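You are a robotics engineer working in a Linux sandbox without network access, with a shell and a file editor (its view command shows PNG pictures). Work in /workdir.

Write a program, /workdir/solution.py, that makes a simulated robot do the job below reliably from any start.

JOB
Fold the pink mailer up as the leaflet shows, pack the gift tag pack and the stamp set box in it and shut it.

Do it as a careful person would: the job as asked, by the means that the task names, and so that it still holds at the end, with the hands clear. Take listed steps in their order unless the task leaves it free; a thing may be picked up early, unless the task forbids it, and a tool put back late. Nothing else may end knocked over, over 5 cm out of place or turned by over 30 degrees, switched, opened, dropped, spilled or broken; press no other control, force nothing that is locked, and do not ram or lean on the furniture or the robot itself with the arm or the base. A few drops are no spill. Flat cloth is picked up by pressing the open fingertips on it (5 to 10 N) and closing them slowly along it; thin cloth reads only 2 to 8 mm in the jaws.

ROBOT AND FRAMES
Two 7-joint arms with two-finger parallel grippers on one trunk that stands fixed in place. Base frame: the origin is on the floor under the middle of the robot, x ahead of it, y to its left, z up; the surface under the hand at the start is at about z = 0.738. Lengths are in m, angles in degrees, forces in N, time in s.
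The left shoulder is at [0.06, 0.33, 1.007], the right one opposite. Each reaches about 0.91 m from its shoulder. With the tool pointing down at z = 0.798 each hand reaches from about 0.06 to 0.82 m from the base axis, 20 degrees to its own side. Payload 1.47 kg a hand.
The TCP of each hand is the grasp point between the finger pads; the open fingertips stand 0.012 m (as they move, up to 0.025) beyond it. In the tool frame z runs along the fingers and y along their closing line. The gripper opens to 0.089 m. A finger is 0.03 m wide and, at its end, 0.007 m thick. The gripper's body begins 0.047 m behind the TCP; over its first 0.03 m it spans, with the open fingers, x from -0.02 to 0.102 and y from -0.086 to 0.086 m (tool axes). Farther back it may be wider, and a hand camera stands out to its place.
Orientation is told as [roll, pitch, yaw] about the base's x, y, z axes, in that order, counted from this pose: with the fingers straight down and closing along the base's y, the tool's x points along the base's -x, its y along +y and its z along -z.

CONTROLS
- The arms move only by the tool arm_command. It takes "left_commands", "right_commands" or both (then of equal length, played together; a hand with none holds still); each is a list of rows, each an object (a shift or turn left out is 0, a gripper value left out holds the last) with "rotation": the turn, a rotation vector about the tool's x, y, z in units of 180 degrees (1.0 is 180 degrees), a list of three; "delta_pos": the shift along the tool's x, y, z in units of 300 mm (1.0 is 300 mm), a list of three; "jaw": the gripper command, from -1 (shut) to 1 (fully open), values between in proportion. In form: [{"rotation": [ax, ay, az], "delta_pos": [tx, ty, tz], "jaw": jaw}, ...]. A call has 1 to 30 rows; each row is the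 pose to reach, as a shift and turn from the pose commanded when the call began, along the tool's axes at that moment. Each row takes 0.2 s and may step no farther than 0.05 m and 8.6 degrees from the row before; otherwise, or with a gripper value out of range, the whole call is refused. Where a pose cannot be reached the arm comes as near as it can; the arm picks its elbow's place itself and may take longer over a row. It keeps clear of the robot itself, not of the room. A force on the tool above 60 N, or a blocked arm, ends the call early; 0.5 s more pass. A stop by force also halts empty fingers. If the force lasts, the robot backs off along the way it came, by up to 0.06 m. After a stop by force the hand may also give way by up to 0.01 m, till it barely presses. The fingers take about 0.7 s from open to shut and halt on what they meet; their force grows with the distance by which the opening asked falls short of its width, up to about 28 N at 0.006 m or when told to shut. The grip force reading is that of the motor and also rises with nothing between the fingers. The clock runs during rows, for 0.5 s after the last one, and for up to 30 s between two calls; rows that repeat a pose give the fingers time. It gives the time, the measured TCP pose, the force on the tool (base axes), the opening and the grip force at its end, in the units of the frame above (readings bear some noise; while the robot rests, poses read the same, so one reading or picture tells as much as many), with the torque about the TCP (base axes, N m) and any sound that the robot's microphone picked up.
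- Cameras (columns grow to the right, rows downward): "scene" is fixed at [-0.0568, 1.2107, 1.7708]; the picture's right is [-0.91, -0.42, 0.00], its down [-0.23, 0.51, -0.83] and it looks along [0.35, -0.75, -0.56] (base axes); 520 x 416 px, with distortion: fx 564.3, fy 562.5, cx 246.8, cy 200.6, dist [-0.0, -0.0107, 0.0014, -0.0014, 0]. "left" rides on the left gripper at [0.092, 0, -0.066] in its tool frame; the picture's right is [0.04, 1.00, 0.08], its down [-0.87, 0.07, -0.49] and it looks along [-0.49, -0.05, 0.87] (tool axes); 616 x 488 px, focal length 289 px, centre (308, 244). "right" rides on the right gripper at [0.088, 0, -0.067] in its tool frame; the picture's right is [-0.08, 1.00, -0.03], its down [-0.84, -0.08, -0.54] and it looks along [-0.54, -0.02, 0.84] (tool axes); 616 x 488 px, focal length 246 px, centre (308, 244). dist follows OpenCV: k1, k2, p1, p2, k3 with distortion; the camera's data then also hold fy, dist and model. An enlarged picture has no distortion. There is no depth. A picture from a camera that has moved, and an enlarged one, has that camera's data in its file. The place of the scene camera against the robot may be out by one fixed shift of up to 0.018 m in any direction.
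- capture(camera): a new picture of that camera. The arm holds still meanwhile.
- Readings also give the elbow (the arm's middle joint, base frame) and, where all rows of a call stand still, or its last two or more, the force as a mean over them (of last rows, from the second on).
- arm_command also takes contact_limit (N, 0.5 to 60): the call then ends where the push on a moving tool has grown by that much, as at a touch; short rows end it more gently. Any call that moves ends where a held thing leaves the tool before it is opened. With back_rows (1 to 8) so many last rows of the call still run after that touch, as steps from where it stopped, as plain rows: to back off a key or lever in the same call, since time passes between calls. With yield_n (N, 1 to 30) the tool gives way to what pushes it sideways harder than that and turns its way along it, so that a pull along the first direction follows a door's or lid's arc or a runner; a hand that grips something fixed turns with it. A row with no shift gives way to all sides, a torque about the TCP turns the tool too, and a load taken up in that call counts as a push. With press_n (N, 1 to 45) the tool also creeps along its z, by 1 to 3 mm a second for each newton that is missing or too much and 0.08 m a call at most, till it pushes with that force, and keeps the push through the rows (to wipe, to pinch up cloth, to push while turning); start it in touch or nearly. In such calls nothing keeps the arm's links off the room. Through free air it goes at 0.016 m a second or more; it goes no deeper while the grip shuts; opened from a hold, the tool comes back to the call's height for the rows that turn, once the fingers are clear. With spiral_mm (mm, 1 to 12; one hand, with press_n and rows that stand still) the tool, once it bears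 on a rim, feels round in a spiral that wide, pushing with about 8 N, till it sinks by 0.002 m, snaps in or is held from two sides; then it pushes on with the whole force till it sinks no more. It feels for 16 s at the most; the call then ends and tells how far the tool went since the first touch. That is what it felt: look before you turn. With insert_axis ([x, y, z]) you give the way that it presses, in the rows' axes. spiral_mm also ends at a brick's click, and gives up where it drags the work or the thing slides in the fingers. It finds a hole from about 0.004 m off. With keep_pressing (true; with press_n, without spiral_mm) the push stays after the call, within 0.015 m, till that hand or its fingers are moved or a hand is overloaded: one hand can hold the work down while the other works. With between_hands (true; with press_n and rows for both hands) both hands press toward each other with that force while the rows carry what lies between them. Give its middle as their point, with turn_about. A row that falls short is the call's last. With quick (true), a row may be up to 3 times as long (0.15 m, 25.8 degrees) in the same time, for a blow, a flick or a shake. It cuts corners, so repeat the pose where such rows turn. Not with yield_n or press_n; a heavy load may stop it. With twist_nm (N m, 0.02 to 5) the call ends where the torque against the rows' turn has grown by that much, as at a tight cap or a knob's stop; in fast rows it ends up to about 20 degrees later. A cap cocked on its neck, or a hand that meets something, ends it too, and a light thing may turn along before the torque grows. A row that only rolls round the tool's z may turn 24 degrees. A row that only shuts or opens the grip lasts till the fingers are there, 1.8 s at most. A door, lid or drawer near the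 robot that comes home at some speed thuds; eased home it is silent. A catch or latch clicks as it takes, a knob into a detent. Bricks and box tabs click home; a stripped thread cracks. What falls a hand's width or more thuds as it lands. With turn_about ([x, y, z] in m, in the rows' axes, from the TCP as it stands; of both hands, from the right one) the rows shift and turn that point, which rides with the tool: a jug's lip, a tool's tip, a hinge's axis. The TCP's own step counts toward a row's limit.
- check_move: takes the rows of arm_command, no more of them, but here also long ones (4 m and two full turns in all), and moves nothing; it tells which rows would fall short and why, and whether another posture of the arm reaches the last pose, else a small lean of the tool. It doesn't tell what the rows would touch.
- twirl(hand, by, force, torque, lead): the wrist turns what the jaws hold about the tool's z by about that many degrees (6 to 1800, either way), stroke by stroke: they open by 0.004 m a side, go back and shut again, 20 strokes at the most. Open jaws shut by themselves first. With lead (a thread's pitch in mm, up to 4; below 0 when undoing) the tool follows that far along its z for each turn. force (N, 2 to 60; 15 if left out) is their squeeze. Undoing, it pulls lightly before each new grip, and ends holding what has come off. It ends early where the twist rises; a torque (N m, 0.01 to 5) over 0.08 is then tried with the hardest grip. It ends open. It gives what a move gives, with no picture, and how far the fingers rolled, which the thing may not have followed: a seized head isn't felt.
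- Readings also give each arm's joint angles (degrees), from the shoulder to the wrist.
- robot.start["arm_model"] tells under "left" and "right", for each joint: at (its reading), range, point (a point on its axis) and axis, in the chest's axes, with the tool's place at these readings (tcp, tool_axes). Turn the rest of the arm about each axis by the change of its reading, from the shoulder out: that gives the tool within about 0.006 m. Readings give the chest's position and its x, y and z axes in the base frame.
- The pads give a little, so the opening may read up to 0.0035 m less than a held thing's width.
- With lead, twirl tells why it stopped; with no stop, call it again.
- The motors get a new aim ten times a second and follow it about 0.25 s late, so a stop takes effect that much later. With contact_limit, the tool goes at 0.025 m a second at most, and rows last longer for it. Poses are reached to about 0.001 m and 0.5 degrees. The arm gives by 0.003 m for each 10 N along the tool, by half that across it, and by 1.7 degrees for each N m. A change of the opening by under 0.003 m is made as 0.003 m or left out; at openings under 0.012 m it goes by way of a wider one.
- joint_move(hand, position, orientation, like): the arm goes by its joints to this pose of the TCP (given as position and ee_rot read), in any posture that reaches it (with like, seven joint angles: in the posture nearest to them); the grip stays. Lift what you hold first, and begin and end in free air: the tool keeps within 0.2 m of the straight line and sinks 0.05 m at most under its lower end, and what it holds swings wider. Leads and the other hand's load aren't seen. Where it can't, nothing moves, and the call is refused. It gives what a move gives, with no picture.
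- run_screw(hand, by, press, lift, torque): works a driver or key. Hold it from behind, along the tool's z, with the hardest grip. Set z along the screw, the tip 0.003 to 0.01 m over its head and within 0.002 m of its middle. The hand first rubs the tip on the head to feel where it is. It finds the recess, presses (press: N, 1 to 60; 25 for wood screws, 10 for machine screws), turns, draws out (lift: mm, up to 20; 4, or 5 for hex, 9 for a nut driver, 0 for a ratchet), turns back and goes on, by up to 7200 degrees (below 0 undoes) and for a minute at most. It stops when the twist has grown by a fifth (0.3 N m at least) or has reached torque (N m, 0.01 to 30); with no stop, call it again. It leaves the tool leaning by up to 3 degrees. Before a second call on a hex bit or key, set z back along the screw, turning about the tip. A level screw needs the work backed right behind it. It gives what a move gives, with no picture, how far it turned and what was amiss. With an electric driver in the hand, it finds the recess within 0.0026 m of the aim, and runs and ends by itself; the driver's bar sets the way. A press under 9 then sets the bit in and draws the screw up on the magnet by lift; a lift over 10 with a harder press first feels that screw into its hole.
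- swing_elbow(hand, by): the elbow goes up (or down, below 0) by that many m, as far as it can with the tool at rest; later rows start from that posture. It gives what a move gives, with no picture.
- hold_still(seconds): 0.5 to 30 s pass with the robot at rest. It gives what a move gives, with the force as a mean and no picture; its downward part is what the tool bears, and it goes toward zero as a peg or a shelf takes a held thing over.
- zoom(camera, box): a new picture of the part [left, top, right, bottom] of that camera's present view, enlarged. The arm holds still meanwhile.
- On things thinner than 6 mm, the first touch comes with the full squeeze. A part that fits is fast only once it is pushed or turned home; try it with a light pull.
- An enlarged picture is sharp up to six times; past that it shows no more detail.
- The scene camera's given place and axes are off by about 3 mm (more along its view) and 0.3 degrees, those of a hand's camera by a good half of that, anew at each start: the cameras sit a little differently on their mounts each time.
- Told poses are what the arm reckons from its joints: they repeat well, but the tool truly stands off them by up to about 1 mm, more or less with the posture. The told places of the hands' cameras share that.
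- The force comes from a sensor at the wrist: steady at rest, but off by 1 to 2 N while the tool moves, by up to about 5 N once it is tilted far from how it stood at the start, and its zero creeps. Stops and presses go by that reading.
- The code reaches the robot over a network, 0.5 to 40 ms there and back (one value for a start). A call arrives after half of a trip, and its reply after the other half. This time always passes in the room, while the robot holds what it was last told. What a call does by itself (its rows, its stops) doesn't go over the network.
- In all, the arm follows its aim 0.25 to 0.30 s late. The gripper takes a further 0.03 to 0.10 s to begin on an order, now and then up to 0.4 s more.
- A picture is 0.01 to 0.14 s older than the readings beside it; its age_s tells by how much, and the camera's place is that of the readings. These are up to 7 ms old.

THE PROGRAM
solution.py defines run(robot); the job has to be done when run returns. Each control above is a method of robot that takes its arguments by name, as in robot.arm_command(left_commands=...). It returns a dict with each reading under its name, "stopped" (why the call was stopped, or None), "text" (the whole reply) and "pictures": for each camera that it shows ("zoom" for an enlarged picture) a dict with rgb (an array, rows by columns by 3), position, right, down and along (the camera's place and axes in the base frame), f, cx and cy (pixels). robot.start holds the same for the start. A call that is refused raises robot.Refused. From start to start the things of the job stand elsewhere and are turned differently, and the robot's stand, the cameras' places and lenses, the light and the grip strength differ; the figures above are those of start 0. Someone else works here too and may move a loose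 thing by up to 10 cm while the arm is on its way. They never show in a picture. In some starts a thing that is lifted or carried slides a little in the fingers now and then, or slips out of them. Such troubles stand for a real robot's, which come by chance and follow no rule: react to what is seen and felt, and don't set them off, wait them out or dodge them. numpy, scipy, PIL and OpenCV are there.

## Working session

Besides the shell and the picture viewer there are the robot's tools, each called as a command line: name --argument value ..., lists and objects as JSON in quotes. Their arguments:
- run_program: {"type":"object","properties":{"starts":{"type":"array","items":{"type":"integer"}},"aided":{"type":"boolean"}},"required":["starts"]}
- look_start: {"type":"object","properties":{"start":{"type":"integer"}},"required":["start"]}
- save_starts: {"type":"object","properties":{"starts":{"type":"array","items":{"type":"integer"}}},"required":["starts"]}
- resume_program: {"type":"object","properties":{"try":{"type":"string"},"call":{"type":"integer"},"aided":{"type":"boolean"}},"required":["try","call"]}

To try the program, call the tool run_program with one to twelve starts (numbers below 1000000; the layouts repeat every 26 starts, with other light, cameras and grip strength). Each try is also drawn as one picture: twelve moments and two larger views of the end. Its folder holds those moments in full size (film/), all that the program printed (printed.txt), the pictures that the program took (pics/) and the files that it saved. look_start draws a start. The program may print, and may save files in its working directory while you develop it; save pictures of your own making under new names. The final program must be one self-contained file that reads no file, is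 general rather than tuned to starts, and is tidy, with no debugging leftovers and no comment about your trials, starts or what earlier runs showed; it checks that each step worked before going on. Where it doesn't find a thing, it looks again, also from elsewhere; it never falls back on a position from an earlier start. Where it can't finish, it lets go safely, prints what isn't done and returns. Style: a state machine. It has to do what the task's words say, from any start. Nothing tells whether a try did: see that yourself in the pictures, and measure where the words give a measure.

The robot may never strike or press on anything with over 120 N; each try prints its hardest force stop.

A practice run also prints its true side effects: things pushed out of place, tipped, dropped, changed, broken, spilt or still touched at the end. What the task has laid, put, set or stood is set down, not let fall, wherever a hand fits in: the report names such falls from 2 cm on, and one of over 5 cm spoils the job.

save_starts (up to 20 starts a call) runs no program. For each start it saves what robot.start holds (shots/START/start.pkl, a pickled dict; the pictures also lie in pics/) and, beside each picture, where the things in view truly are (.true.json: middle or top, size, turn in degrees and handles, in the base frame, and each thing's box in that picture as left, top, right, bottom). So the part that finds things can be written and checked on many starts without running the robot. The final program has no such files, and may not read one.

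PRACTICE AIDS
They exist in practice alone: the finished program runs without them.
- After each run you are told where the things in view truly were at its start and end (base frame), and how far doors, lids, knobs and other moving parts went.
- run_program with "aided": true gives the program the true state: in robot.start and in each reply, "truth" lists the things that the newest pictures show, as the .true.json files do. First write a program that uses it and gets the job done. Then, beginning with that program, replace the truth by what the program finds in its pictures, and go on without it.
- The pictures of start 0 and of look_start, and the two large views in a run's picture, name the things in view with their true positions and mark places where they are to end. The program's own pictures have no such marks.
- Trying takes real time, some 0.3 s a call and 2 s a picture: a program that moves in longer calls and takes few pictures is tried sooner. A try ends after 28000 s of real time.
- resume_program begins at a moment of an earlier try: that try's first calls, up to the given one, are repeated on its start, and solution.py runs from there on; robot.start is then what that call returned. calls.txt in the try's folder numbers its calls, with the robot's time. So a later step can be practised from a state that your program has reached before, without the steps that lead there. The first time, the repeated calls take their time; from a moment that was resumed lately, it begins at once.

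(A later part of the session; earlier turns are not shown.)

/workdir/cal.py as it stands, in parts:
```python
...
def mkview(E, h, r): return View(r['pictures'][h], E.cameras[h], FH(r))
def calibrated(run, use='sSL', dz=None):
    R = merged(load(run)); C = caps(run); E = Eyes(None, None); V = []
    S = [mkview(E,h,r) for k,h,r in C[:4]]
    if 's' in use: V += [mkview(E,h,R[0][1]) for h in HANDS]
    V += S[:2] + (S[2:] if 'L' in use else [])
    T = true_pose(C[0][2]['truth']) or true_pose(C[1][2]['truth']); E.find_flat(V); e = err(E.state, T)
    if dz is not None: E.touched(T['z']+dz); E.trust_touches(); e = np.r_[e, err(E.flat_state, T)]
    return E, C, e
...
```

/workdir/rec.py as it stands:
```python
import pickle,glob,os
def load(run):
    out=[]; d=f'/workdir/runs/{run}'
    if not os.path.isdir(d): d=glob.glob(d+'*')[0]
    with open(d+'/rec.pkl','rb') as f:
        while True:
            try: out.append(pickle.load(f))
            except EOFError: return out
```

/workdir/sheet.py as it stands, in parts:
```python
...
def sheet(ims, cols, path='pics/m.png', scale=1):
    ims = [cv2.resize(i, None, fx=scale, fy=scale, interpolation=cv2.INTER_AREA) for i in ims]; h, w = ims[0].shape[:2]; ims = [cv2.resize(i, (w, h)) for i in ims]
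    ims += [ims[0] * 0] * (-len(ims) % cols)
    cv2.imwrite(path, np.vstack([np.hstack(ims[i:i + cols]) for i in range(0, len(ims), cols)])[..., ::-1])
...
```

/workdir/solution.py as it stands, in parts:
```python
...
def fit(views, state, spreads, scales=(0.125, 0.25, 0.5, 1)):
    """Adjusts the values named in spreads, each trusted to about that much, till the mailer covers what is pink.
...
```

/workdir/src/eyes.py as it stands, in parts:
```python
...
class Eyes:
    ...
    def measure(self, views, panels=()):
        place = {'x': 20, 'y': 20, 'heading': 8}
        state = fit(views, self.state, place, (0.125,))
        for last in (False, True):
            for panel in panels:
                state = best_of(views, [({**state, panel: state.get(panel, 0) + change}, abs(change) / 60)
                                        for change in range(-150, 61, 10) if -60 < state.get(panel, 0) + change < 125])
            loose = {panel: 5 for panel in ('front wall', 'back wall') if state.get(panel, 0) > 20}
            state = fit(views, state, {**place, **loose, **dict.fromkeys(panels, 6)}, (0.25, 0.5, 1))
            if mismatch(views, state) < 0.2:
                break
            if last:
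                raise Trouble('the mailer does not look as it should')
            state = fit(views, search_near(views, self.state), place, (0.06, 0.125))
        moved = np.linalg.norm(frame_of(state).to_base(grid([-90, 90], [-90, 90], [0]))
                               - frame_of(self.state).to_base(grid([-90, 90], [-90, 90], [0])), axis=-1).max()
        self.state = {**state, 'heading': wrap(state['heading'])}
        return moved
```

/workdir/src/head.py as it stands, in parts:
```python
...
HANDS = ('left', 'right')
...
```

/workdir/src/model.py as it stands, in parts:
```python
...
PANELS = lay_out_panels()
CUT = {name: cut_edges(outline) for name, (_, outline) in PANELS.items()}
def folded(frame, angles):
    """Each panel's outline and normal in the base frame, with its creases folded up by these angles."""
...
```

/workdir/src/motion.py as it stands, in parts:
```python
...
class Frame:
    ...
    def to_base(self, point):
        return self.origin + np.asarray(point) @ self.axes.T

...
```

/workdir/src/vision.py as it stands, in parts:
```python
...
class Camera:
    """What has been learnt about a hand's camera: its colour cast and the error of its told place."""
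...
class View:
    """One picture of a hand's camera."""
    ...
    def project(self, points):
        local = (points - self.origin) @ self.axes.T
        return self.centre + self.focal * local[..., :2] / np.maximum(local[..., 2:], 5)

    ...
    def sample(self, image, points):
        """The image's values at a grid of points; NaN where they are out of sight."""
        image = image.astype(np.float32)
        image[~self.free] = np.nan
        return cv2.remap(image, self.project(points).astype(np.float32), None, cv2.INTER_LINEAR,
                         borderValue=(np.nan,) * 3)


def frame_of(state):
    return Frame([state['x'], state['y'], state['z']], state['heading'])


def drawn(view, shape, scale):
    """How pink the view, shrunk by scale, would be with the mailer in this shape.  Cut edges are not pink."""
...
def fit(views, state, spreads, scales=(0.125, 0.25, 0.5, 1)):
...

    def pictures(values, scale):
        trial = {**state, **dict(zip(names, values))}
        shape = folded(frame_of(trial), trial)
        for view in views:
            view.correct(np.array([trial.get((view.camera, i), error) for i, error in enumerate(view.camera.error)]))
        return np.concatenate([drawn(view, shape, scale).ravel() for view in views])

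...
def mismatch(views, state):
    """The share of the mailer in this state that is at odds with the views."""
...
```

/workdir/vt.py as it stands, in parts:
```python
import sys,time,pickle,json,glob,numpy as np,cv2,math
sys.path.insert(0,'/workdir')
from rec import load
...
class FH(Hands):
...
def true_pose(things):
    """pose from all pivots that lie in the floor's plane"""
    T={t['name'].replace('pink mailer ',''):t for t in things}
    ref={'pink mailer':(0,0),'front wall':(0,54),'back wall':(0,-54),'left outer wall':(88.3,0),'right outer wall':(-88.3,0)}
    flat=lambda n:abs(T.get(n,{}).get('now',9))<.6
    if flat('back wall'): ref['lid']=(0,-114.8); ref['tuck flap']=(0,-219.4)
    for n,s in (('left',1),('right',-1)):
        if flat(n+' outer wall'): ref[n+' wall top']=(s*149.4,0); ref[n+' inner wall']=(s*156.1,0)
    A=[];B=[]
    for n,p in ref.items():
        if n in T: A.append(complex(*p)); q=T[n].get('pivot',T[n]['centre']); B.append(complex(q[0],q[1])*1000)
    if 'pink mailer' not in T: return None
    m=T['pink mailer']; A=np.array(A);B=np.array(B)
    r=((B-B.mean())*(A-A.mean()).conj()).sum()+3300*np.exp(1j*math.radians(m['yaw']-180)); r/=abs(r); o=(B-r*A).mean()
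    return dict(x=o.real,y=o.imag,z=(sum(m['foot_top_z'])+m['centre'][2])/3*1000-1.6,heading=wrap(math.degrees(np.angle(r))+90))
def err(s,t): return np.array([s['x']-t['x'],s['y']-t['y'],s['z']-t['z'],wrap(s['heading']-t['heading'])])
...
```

```bash
cd /workdir && cat > /tmp/ed.py <<'E'
import sys; sys.path.insert(0,'/workdir')
from vt import *
import collections
D = collections.defaultdict(list); Zs=[]
for i in [*range(13), *range(26,39), *range(52,59)]:
    s = pickle.load(open(f'shots/{i}/start.pkl','rb'))
    T = true_pose([t for f in glob.glob(f'shots/{i}/pics/*.true.json') for t in json.load(open(f))['things']])
    for h in HANDS:
        V = View(s['pictures'][h], Camera(h), FH(s))
        if np.isfinite(V.sample(V.pink, np.concatenate([o for o,_ in folded(frame_of(T),{}).values()])[None])).mean()<.8: continue
        z = fit([V], T, {'x':20,'y':20,'heading':8,'z':9,(V.camera,6):.5}, (.25,1)); Zs.append((z['z']-T['z'], z[(V.camera,6)]))
        st = fit([V], T, {'x':20,'y':20,'heading':8}, (.25,1)); F = frame_of(st)
        for n,(p,o) in PANELS.items():
            for k,c in enumerate(CUT[n]):
                a,b = o[k-1],o[k]
                if not c or np.linalg.norm(a-b)<15: continue
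                nn = np.cross(b-a,Z); nn/=np.linalg.norm(nn); nn*=np.sign(nn@((a+b)/2-o.mean(0)))
                d = np.arange(-5,5.01,.25); P = a+ (b-a)*np.linspace(.25,.75,9)[:,None,None] + nn*d[None,:,None] + Z*1.5
                pr = V.sample(V.pink, F.to_base(P)).mean(0)
                if np.isfinite(pr).all() and pr[0]>.8 and pr[-1]<.2: D[(n.replace('left ','').replace('right ',''), tuple(np.abs((a+b)[:2]/2).round().tolist()))].append(pr.sum()*.25-5.125)
print(len(Zs), np.mean(Zs,0), np.std(Zs,0))
for k,v in D.items(): print(k, len(v), '%.2f +- %.2f'%(np.median(v), np.std(v)))
E
python3 /tmp/ed.py
```

```text
47 [1.5 0.4] [2.1 0.2]
('tuck flap', (72.0, 236.0)) 71 0.39 +- 1.17
('tuck flap', (68.0, 260.0)) 61 1.24 +- 0.85
('tuck flap', (58.0, 270.0)) 61 1.48 +- 1.15
('tuck flap', (0.0, 273.0)) 34 0.52 +- 1.44
('front ear', (134.0, 79.0)) 75 0.29 +- 1.13
('front ear', (122.0, 103.0)) 74 0.36 +- 1.09
('back ear', (134.0, 79.0)) 76 0.20 +- 1.12
('back ear', (122.0, 103.0)) 75 0.20 +- 0.95
('back ear', (97.0, 111.0)) 78 0.43 +- 0.97
('lid wing', (106.0, 134.0)) 77 1.10 +- 1.08
('lid wing', (120.0, 151.0)) 76 1.31 +- 1.08
('lid wing', (127.0, 178.0)) 69 0.75 +- 0.92
('lid wing', (102.0, 203.0)) 66 0.43 +- 1.10
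('inner wall', (185.0, 49.0)) 155 0.62 +- 0.94
('inner wall', (214.0, 0.0)) 58 1.16 +- 0.89
('front ear', (97.0, 111.0)) 76 0.47 +- 0.83
('front wall', (48.0, 114.0)) 72 0.10 +- 0.73
```

```bash
cd /workdir && cat > /tmp/tr.py <<'E'
import sys; sys.path.insert(0,'/workdir')
from cal import *
run, dz = sys.argv[1], eval(sys.argv[2])
E, C, e = calibrated(run, 'sSL', dz); C = {k:(h,r) for k,h,r in C}; rng = np.random.default_rng(0)
side = lambda h: {h+' outer wall':90, h+' wall top':88, h+' inner wall':92, h+' front ear': 90, h+' back ear': 90}
ears = lambda h: {h+' front ear':85, h+' back ear':85}
seq = [((67,),{}),((78,79),{'front wall':88,'left front ear':-20,'right front ear':-20}),((86,87),{}),((91,),{}),((105,106),{'back wall':88,'left back ear':-20,'right back ear':-20}),((111,),{}),((121,),ears('right')),((124,125),{}),((130,),{}),((140,),ears('left')),((159,),side('left'))]
if run[:3]=='038': seq += [((163,164),{}),((169,),{}),((186,),side('right')),((193,194),{}),((206,207),{}),((222,223),{}),((228,),{}),((234,),{'tuck flap':60}),((245,),{'left lid wing':90}),((248,249),{}),((254,),{}),((261,),{'right lid wing':90}),((267,268),{}),((285,286),{'lid':91})]
sw = lambda n: n.replace('left','R').replace('right','left').replace('R','right')
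for ks, ang in seq:
    tr = [t for k in ks for t in C[k][1]['truth']]; T = true_pose(tr) or dict(x=547,y=133,z=740.3,heading=10)
    now = {sw(t['name'][12:]): t['now'] for t in tr if 'now' in t}
    E.state.update(x=T['x']+rng.normal()*6, y=T['y']+rng.normal()*6, heading=T['heading']+rng.normal()*2, **ang)
    if 'lid' in ang: E.state['tuck flap']=88
    V=[mkview(E,*C[k]) for k in ks]; t0=time.time()
    try: E.measure(V, list(ang)[:3])
    except Trouble as x: print(x, end=' ')
    print(ks, '%.1fs'%(time.time()-t0), err(E.state,T)[[0,1,3]], 'mis %.2f'%mismatch(V,E.state), *['%s %.0f/%.0f'%(''.join(w[0] for w in n.split()),E.state[n],now.get(n,999)) for n in dict.fromkeys(['front wall','back wall',*list(ang)[:3]]) if n in E.state])
E
python3 /tmp/tr.py 038_start10 None > /tmp/a.txt & python3 /tmp/tr.py 038_start10 -.6 > /tmp/b.txt; wait; paste <(cat /tmp/a.txt) <(grep -o '\[.*\]' /tmp/b.txt); python3 /tmp/tr.py 037_start10 None | tail -5
```

```text
(67,) 0.0s [0.4 2.2 0.3] mis 0.00	[-2.1  1.7  0.2]
(78, 79) 0.5s [-0.6  0.9  0. ] mis 0.00 fw 91/91 lfe -34/-30 rfe -31/-30	[-1.3  1.1 -0.1]
(86, 87) 0.1s [-0.6  0.9  0.1] mis 0.01 fw 90/999	[-1.3  0.8  0. ]
(91,) 0.1s [ 0.2  1.9 -0. ] mis 0.00 fw 90/91	[-2.4  1.5 -0.1]
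(105, 106) 0.5s [-0.3  0.8  0.1] mis 0.01 fw 90/999 bw 89/999 lbe -18/-18 rbe -20/-18	[-1.1  0.8  0. ]
(111,) 0.1s [-1.2  0.5 -0.1] mis 0.01 fw 88/88 bw 80/81	[-1.6  0.6 -0.3]
(121,) 0.3s [-1.8  0.5  0.2] mis 0.01 fw 88/88 bw 80/80 rfe 95/86 rbe 95/83	[-2.   0.7 -0.1]
(124, 125) 0.2s [-1.1  1.1 -0.2] mis 0.00 fw 88/999 bw 80/999	[-1.8  1.  -0.3]
(130,) 0.1s [0.3 0.8 0.5] mis 0.00 fw 89/88 bw 80/80	[-0.1  1.   0.5]
(140,) 0.4s [2.6 1.1 1.2] mis 0.01 fw 91/88 bw 79/80 lfe 92/85 lbe 84/82	[1.2 1.1 1. ]
(159,) 0.6s [-0.5 -2.3  0.1] mis 0.02 fw 90/89 bw 89/88 low 56/999 lwt 90/91 liw 90/88	[-0.7 -1.7  0.1]
(163, 164) 0.1s [-1.  -1.1 -0.2] mis 0.03 fw 90/999 bw 89/999	[-1.4 -0.7 -0.3]
(169,) 0.2s [-2.   0.6  0.4] mis 0.08 fw 90/89 bw 89/88	[-1.2  1.  -0.1]
(186,) 0.7s [-2.9  5.8  0.9] mis 0.12 fw 99/89 bw 90/89 row 87/999 rwt 83/87 riw 92/92	[-3.2  5.2  0.8]
(193, 194) 0.2s [ 2.   0.7 -0.3] mis 0.05 fw 102/999 bw 89/999	[ 0.8  1.  -0.3]
the mailer does not look as it should (206, 207) 0.8s [-1.9  8.7  3.9] mis 0.36 fw 102/999 bw 89/999	[-1.9  8.7  3.9]
the mailer does not look as it should (222, 223) 0.8s [10.8  7.9  0.7] mis 0.44 fw 102/999 bw 89/999	[10.8  7.9  0.7]
the mailer does not look as it should (228,) 0.5s [-7.2 -0.   1.3] mis 0.44 fw 102/89 bw 89/89	[-7.2 -0.   1.3]
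the mailer does not look as it should (234,) 0.7s [-7.7  2.4  0.9] mis 0.44 fw 102/88 bw 89/89 tf 60/999	[-7.7  2.4  0.9]
the mailer does not look as it should (245,) 0.7s [ 4.2 -7.1 -1.3] mis 0.30 fw 102/88 bw 89/90 llw 90/94	[ 4.2 -7.1 -1.3]
the mailer does not look as it should (248, 249) 0.8s [-2.6 -7.   3.5] mis 0.32 fw 102/999 bw 89/999	[-2.6 -7.   3.5]
the mailer does not look as it should (254,) 0.7s [-3.   2.  -0.5] mis 0.37 fw 102/89 bw 89/90	[-3.   2.  -0.5]
the mailer does not look as it should (261,) 1.0s [9.5 7.9 1.3] mis 0.48 fw 102/88 bw 89/90 rlw 90/93	[9.5 7.9 1.3]
the mailer does not look as it should (267, 268) 0.8s [-13.2   0.3   1.4] mis 0.40 fw 102/89 bw 89/999	[-13.2   0.3   1.4]
(285, 286) 0.6s [-0.  -0.9 -0.2] mis 0.01 fw 90/89 bw 92/91 l 89/91	[-1.4  0.1 -0.2]
(121,) 0.4s [-1.7  0.4  0.2] mis 0.01 fw 88/88 bw 79/79 rfe -33/-30 rbe 96/83
(124, 125) 0.1s [-1.5  0.1 -0. ] mis 0.00 fw 88/999 bw 79/999
(130,) 0.1s [0.3 0.6 0.7] mis 0.01 fw 89/88 bw 78/79
(140,) 0.3s [1.4 1.3 0.8] mis 0.01 fw 90/88 bw 78/79 lfe -32/-30 lbe 84/80
(159,) 0.6s [ 9.3 -0.5  0.2] mis 0.09 fw 99/89 bw 82/85 low 59/90 lwt 33/70 liw 96/107
```

```bash
cd /workdir; cat >> cal.py <<'E'
def overlay(V, state, box=150):
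    d = drawn(V, folded(frame_of(state), state), 1); c = V.project(frame_of(state).to_base([0,-20,60])).astype(int)
    a = np.clip(V.rgb*170,0,255); b = np.dstack([V.pink, d, ~V.free*.6])*255
    cut = lambda im: cv2.getRectSubPix(np.uint8(np.clip(im,0,255)), (2*box,2*box), (float(c[0]),float(c[1])))
    return np.hstack([cut(a), cut(b)])
E
cat > /tmp/ov.py <<'E'
import sys; sys.path.insert(0,'/workdir')
from cal import *; from sheet import sheet
E, C, e = calibrated('038_start10', 'sSL', None); C = {k:(h,r) for k,h,r in C}
side = lambda h: {h+' outer wall':90, h+' wall top':88, h+' inner wall':92, h+' front ear': 90, h+' back ear': 90}
ims=[]; S={**E.state,'front wall':89,'back wall':89,**side('left'),'right front ear':85,'right back ear':85}
for k,ang in ((159,{}),(186,side('right')),(206,{}),(207,{}),(234,{'tuck flap':60}),(261,{'left lid wing':92,'right lid wing':92})):
    T=true_pose(C[k][1]['truth']) or true_pose(C[k-1][1]['truth']); S.update(T,z=E.state['z'],**ang); ims.append(overlay(mkview(E,*C[k]),S,125))
sheet(ims,3)
E
python3 /tmp/ov.py
```

```text
(no output)
```

View /workdir/pics/m.png

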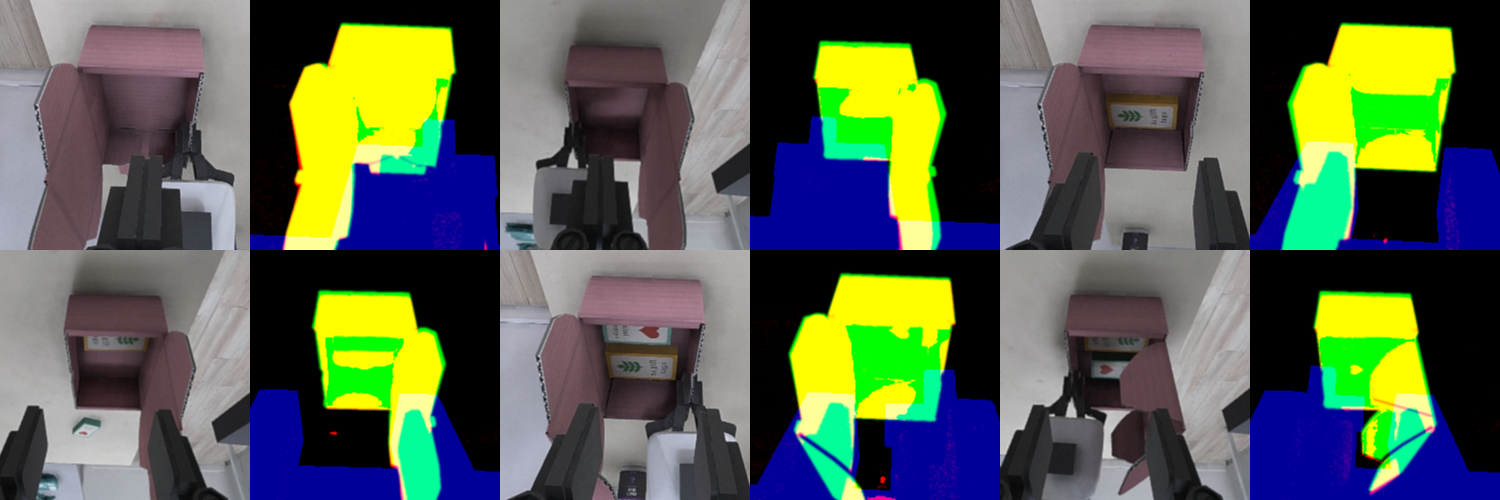

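```bash
cd /workdir && wc -l src/*.py && cat mk.sh lg.sh
```

```text
   26 src/dev.py
  132 src/eyes.py
   30 src/fake.py
   49 src/head.py
  372 src/job.py
  135 src/job1.py
   83 src/job2.py
   62 src/model.py
  176 src/motion.py
    6 src/r1.py
   22 src/r2.py
    8 src/r3.py
   13 src/r4.py
    7 src/r5.py
   35 src/shim.py
  218 src/vision.py
   15 src/x.py
   16 src/xp.py
   25 src/xp2.py
   31 src/xp3.py
 1461 total
#!/bin/bash
# mk.sh "files" [try call]
cd /workdir; cat $1 src/shim.py > solution.py
if [ -n "$2" ]; then echo "RESUME = ('$2', $3)" >> solution.py; else echo "RESUME = (None, 0)" >> solution.py; fi
python3 -c "import ast;ast.parse(open('solution.py').read())"
#!/bin/bash
# lg.sh [run] : log of that (or the last) run
cd /workdir; d=$(ls -d runs/$1* | tail -1); [ -d runs/$1 ] && [ -n "$1" ] && d=runs/$1; echo $d $(date +%H:%M); if grep -q RESUMED $d/log.txt; then sed -n '/RESUMED/,$p' $d/log.txt; else cat $d/log.txt; fi | grep -v "changed by as much as was asked" | sed -e 's/-0\b/0/g' -e 's/e(0 0 0)//g' -e 's/ t0//' -e 's/array(//g' | cut -c1-200
```

```bash
cd /workdir && cat src/head.py src/dev.py src/motion.py src/model.py
```

```text
"""Fold the pink mailer, pack the gift tag pack and the stamp set box in it, and shut it.

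Lengths are in mm and angles in degrees, except at the robot's interface.  The mailer's frame lies under
the middle of its floor: v points from the lid to the front wall, u to the right of that, z up.
"""
import itertools
import math
import re

import cv2
import numpy as np
from scipy.optimize import least_squares
from scipy.spatial.transform import Rotation

HANDS = ('left', 'right')
OTHER = {'left': 'right', 'right': 'left'}
SIDE = {'left': -1, 'right': 1}
X, Y, Z = np.eye(3)


def sin(angle):
    return np.sin(np.radians(angle))


def cos(angle):
    return np.cos(np.radians(angle))


def wrap(angle, period=360):
    return (angle + period / 2) % period - period / 2


def bearing(vector):
    return math.degrees(math.atan2(vector[1], vector[0]))


def rotation(vector):
    """Matrix of a rotation vector given in degrees."""
    return cv2.Rodrigues(np.radians(np.asarray(vector, float)))[0]


def rotation_vector(matrix):
    return np.degrees(Rotation.from_matrix(matrix).as_rotvec())


class Trouble(Exception):
    """A step did not work out."""


# ---- development only
_log = open('log.txt', 'w')
def log(*a): print(*a, file=_log, flush=True)
np.set_printoptions(precision=1, suppress=True, linewidth=200)
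def truth(r): return {t['name'].replace('pink mailer ', '').replace('left', 'R').replace('right', 'left').replace('R', 'right'): t for t in r.get('truth', [])}
def short(n): return ''.join(w[0] for w in n.split()) if ' ' in n else n
_seen = {}
def angles(r, full=False):
    t = truth(r); m = t.get('pink mailer'); out = []
    if m: out.append('M(%.0f %.0f %.0f) %.0f t%d' % (*np.array(m['centre']) * 1000, wrap(m['yaw'] - 90), m['tilt']))
    for k, v in sorted(t.items()):
        if 'now' in v and (abs(v['now'] - _seen.get(k, 0)) > 1.4 or full):
            _seen[k] = v['now']; out.append(f"{short(k)}={v['now']:.0f}")
    return ' '.join(out)
def st(job, tag, full=False):
    H = job.hands; s = f"#{CALL[0]} {H.reply['time_s']:.0f}s {tag}"
    for h in HANDS:
        A = Frame([0, 0, 0], wrap(job.frame.heading, 180)).axes; F = H.force(h) @ A; e = (H.measured(h)[0] - H.pose[h].tcp) @ A
        if np.linalg.norm(F) > 1.5 or np.linalg.norm(e) > 2: s += ' %s:F(%.0f %.0f %.0f)e(%.0f %.0f %.0f)' % (h[0].upper(), *F, *e)
        if abs(H.opening(h) - H.pose[h].jaw) > 3.5: s += ' %s:w%.1f' % (h[0].upper(), H.opening(h))
    extra = [l[:150] for l in H.reply['text'].split('\n') if l and not l.startswith(('left_', 'right_', 'chest', 'time_s', 'left joints', 'right joints', 'the forces', 'force', 'mean'))]
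    log(s, angles(TRUTH[0] or H.reply, full), *extra)
    if HOOK: HOOK[0](tag)
HOOK = []; CALL = [0]; TRUTH = [{}]


# ---------------------------------------------------------------- moving the hands

DOWN = np.diag([-1.0, 1.0, -1.0])
FULL_JAW = 88.8
GIVE = 0.25                     # mm that the arm yields for each newton


def finger_reach(jaw):
    """How far the fingertips stand beyond the TCP at this opening."""
    return np.interp(jaw, [0, 15, 30, 45, 60, 75, FULL_JAW], [24, 24.7, 24.5, 23.2, 20.8, 17, 12])


class Pose:
    """A hand's pose, told by a point at its fingertips.

    yaw counts on past a half turn, so that blends stay in the wrist's range; lean is a level rotation vector.
    spot names the point: (x, y, finger) is that far from the tip of finger 1 or -1, or from midway for 0.
    """

    def __init__(self, point, yaw, lean=(0, 0), jaw=0.0, spot=(0, 0, 0)):
        self.values = np.r_[point, yaw, lean, jaw, spot].astype(float)
        self.point, self.yaw, self.lean, self.jaw, self.spot = self.values[:3], yaw, self.values[4:6], jaw, spot
        self.axes = rotation([*lean, 0]) @ rotation(Z * yaw) @ DOWN
        self.tcp = self.point - self.axes @ [spot[0], spot[1] + spot[2] * jaw / 2, finger_reach(jaw)]

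    @classmethod
    def of_axes(cls, point, axes, near_yaw, jaw, spot=(0, 0, 0)):
        turn = axes @ DOWN
        hinge = np.cross(Z, turn[:, 2])
        lean = hinge / max(np.linalg.norm(hinge), 1e-9) * math.degrees(math.atan2(np.linalg.norm(hinge), turn[2, 2]))
        yaw = bearing((rotation(-lean) @ turn)[:, 0])
        return cls(point, near_yaw + wrap(yaw - near_yaw), lean[:2], jaw, spot)

    def blend(self, other, share):
        values = self.values + (other.values - self.values) * share
        return Pose(values[:3], values[3], values[4:6], values[6], values[7:])

    def but(self, shift=0, jaw=None):
        return Pose(self.point + shift, self.yaw, self.lean, self.jaw if jaw is None else jaw, self.spot)

    def swung(self, pivot, turn):
        """This pose turned about a point by a rotation vector."""
        turn = rotation(turn)
        return Pose.of_axes(pivot + turn @ (self.point - pivot), turn @ self.axes, self.yaw, self.jaw, self.spot)


class Frame:
    """A level frame on the table; heading is the bearing of its v axis."""

    def __init__(self, origin, heading):
        self.origin, self.heading = np.array(origin, float), heading
        self.axes = rotation(Z * (heading - 90))

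    def to_base(self, point):
        return self.origin + np.asarray(point) @ self.axes.T

    def from_base(self, point):
        return (np.asarray(point) - self.origin) @ self.axes

    def turned(self, angle):
        return Frame(self.origin, wrap(self.heading + angle))

    def pose(self, hand, u, v, z, spin, out=0, near=0, jaw=0, spot=(0, 0, 0)):
        """A pose that mirrors with the hand: u counts toward that hand's side.

        The camera sticks out toward the robot at spin 0, toward the other hand at 90 and away from the robot
        at 180.  The hand leans to its own side by out and toward the robot by near.
        """
        side = SIDE[hand]
        yaw = self.heading - side * spin
        lean = rotation(self.axes[:, 0] * near) @ rotation(self.axes[:, 1] * side * out)
        return Pose.of_axes(self.to_base([side * u, v, z]), lean @ rotation(Z * yaw) @ DOWN, yaw, jaw,
                            (spot[0], -side * spot[1], -side * spot[2]))


class Hands:
    """Turns paths of poses into rows for arm_command and keeps track of the commanded poses."""

    def __init__(self, robot):
        self.robot, self.reply, self.heard = robot, robot.start, ''
        self.pose, self.aim = {}, {}
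        for hand in HANDS:
            spin = 360 if self.reply[f'{hand}_joint angles'][6] > 0 else 0
            self.take_measured(hand, -SIDE[hand] * spin, self.opening(hand))

    def measured(self, hand):
        axes = Rotation.from_euler('xyz', self.reply[f'{hand}_ee_rot'], degrees=True).as_matrix() @ DOWN
        return np.array(self.reply[f'{hand}_position']) * 1000, axes

    def force(self, hand):
        return np.array(self.reply[f'{hand}_wrist_force'])

    def opening(self, hand):
        return self.reply[f'{hand}_grip_width'] * 1000

    def take_measured(self, hand, near_yaw, jaw):
        tcp, axes = self.measured(hand)
        self.pose[hand] = Pose.of_axes(tcp + axes[:, 2] * finger_reach(jaw), axes, near_yaw, jaw)
        self.aim[hand] = tcp - GIVE * self.force(hand), axes

    def wait(self, seconds):
        self.reply = self.robot.hold_still(seconds=seconds)
        self.heard += self.reply['text']

    def steps(self, paths, stride, swing):
        """Cuts the paths, which are played together, into steps of at most stride mm and swing degrees."""
        steps, last = [], {hand: self.pose[hand] for hand in paths}
        for index in range(max(map(len, paths.values()))):
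            goal = {hand: path[min(index, len(path) - 1)] for hand, path in paths.items()}
            count = 1
            for hand in paths:
                fine = [last[hand].blend(goal[hand], share) for share in np.linspace(0, 1, 9)]
                for a, b in zip(fine, fine[1:]):
                    need = max(np.linalg.norm(b.tcp - a.tcp) / stride, abs(b.jaw - a.jaw) / 20,
                               np.linalg.norm(rotation_vector(a.axes.T @ b.axes)) / swing)
                    count = max(count, math.ceil(8 * need - 0.01))
            steps += [{hand: last[hand].blend(goal[hand], (i + 1) / count) for hand in paths} for i in range(count)]
            last = goal
        return steps

    def row(self, hand, pose):
        tcp, axes = self.aim[hand]
        return {'delta_pos': ((pose.tcp - tcp) @ axes / 300).tolist(),
                'rotation': (rotation_vector(axes.T @ pose.axes) / 180).tolist(),
                'jaw': float(np.clip(2 * pose.jaw / FULL_JAW - 1, -1, 1))}

    def move(self, paths, stride=30, swing=8, holding=False, **options):
        """Plays {hand: poses}.  Returns False where the touch asked for with contact_limit ended it."""
        steps = self.steps(paths, stride, swing)
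        while steps:
            batch = steps[:30]
            rows = {f'{hand}_commands': [self.row(hand, step[hand]) for step in batch] for hand in paths}
            self.reply = self.robot.arm_command(**rows, **options)
            self.heard += self.reply['text']
            stopped = self.reply['stopped'] or ''
            row = re.search(r'row (\d+)', stopped)
            done = int(row.group(1)) if row else len(batch)
            for hand, goal in batch[done - 1].items():
                tcp, axes = self.measured(hand)
                if stopped or 'press_n' in options:
                    self.take_measured(hand, goal.yaw, goal.jaw)
                elif np.linalg.norm(tcp - goal.tcp) > 8 + 2 * GIVE * np.linalg.norm(self.force(hand)):
                    self.take_measured(hand, goal.yaw, goal.jaw)
                    raise Trouble(f'the {hand} hand fell short of its place')
                else:
                    self.pose[hand], self.aim[hand] = goal, (goal.tcp, goal.axes)
                    off = max(np.linalg.norm(tcp - goal.tcp), 2 * np.linalg.norm(rotation_vector(axes.T @ goal.axes)))
                    if off > 1 and np.linalg.norm(self.force(hand)) < 4:
                        self.aim[hand] = tcp, axes
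            if 'as much as was asked' in stopped:
                return False
            if stopped and (holding or 'left the tool' not in stopped):
                raise Trouble(stopped)
            if stopped:
                steps = self.steps({hand: [step[hand] for step in steps[done - 1:]] for hand in paths}, stride, swing)
            else:
                steps = steps[done:]
        return True

    def travel(self, paths):
        """A fast move through free air."""
        self.move(paths, stride=80, swing=22, quick=True)

    def press(self, hand, pose, force):
        """Sets the fingertips down at this pose and leaves them pressing."""
        self.move({hand: [pose.but(Z * 2)]})
        self.move({hand: [pose] * 3}, press_n=force, keep_pressing=True)

    def lift(self, *hands):
        """Takes pressing hands off the work.  How far the arms had yielded shows only then."""
        goals = {hand: self.pose[hand].but(Z * 22) for hand in hands}
        self.reply = self.robot.arm_command(**{f'{hand}_commands': [self.row(hand, goals[hand])] * 3 for hand in hands})
        for hand in hands:
            self.take_measured(hand, goals[hand].yaw, goals[hand].jaw)


# ---------------------------------------------------------------- the mailer's shape

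BOARD = 3.0
HUB = np.array([0, -45.6, 0])   # middle of the circle round the flat blank
SWEEP = 233                     # radius of that circle
CORE = 88                       # radius of the part round the hub on which a fingertip finds room

# Straight stretches of the flat blank's rim that a fingertip can push on, each with its outward normal.
RIMS = [(np.array([side * u, v, 0]), normal * [side, 1, 0]) for u, v, normal in (
    (182, 49.5, Y), (182, -49.5, -Y), (71.5, -236, X), (133.8, 82, X), (127.4, -178, X)) for side in (-1, 1)]


def lay_out_panels():
    """Each panel's parent and outline on the flat blank; an outline begins and ends on its crease."""
    def across(*half):
        return [*half, *[(-u, v) for u, v in half[::-1]]]

    def along(*half):
        return [*half, *[(u, -v) for u, v in half[::-1]]]

    ear = [(84.9, 56.5), (129.5, 56.5), (133.8, 61), (133.8, 96.4), (109.4, 110.5), (84.9, 112)]
    wing = [(77, 116.6), (88, 118.6), (100, 126.6), (113, 140.7), (127.4, 161), (127.4, 194), (77, 211.6)]
    panels = {'floor': (None, across((88.3, 54), (88.3, -54))),
              'front wall': ('floor', across((84.9, 54), (84.9, 114.4), (11, 114.4), (7, 105))),
              'back wall': ('floor', across((84.9, -54), (84.9, -114.8))),
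              'lid': ('back wall', across((77, -114.8), (77, -219.4))),
              'tuck flap': ('lid', across((71.5, -219.4), (71.5, -252), (65, -267), (50, -273)))}
    for hand, side in SIDE.items():
        for name, parent, outline, way in (
                ('front ear', 'front wall', ear, 1), ('back ear', 'back wall', ear, -1), ('lid wing', 'lid', wing, -1),
                ('outer wall', 'floor', along((88.3, 54.7), (149.4, 54.7)), 1),
                ('wall top', f'{hand} outer wall', along((149.4, 51), (156.1, 51)), 1),
                ('inner wall', f'{hand} wall top', along((156.1, 50.5), (213.5, 47.5)), 1)):
            panels[f'{hand} {name}'] = parent, [(side * u, way * v) for u, v in outline]
    return {name: (parent, np.array([(u, v, BOARD / 2) for u, v in outline])) for name, (parent, outline) in panels.items()}


def cut_edges(outline):
    """Tells for the edge that leads to each corner whether it is cut rather than creased."""
    creases = np.array([(other[0] + other[-1]) / 2 for parent, other in PANELS.values() if parent])
    return [np.linalg.norm(creases - middle, axis=1).min() > 3.2 for middle in (outline + np.roll(outline, 1, 0)) / 2]


PANELS = lay_out_panels()
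CUT = {name: cut_edges(outline) for name, (_, outline) in PANELS.items()}


def folded(frame, angles):
    """Each panel's outline and normal in the base frame, with its creases folded up by these angles."""
    placed, shape = {None: (frame.axes, frame.origin)}, {}
    for name, (parent, outline) in PANELS.items():
        axes, origin = placed[parent]
        if angles.get(name):
            crease = outline[0] - outline[-1]
            crease *= np.sign(np.cross(crease, outline[2] - outline[0])[2]) / np.linalg.norm(crease)
            fold = rotation(crease * angles[name])
            axes, origin = axes @ fold, origin + axes @ (outline[0] - fold @ outline[0])
        placed[name] = axes, origin
        shape[name] = origin + outline @ axes.T, axes[:, 2]
    return shape
```

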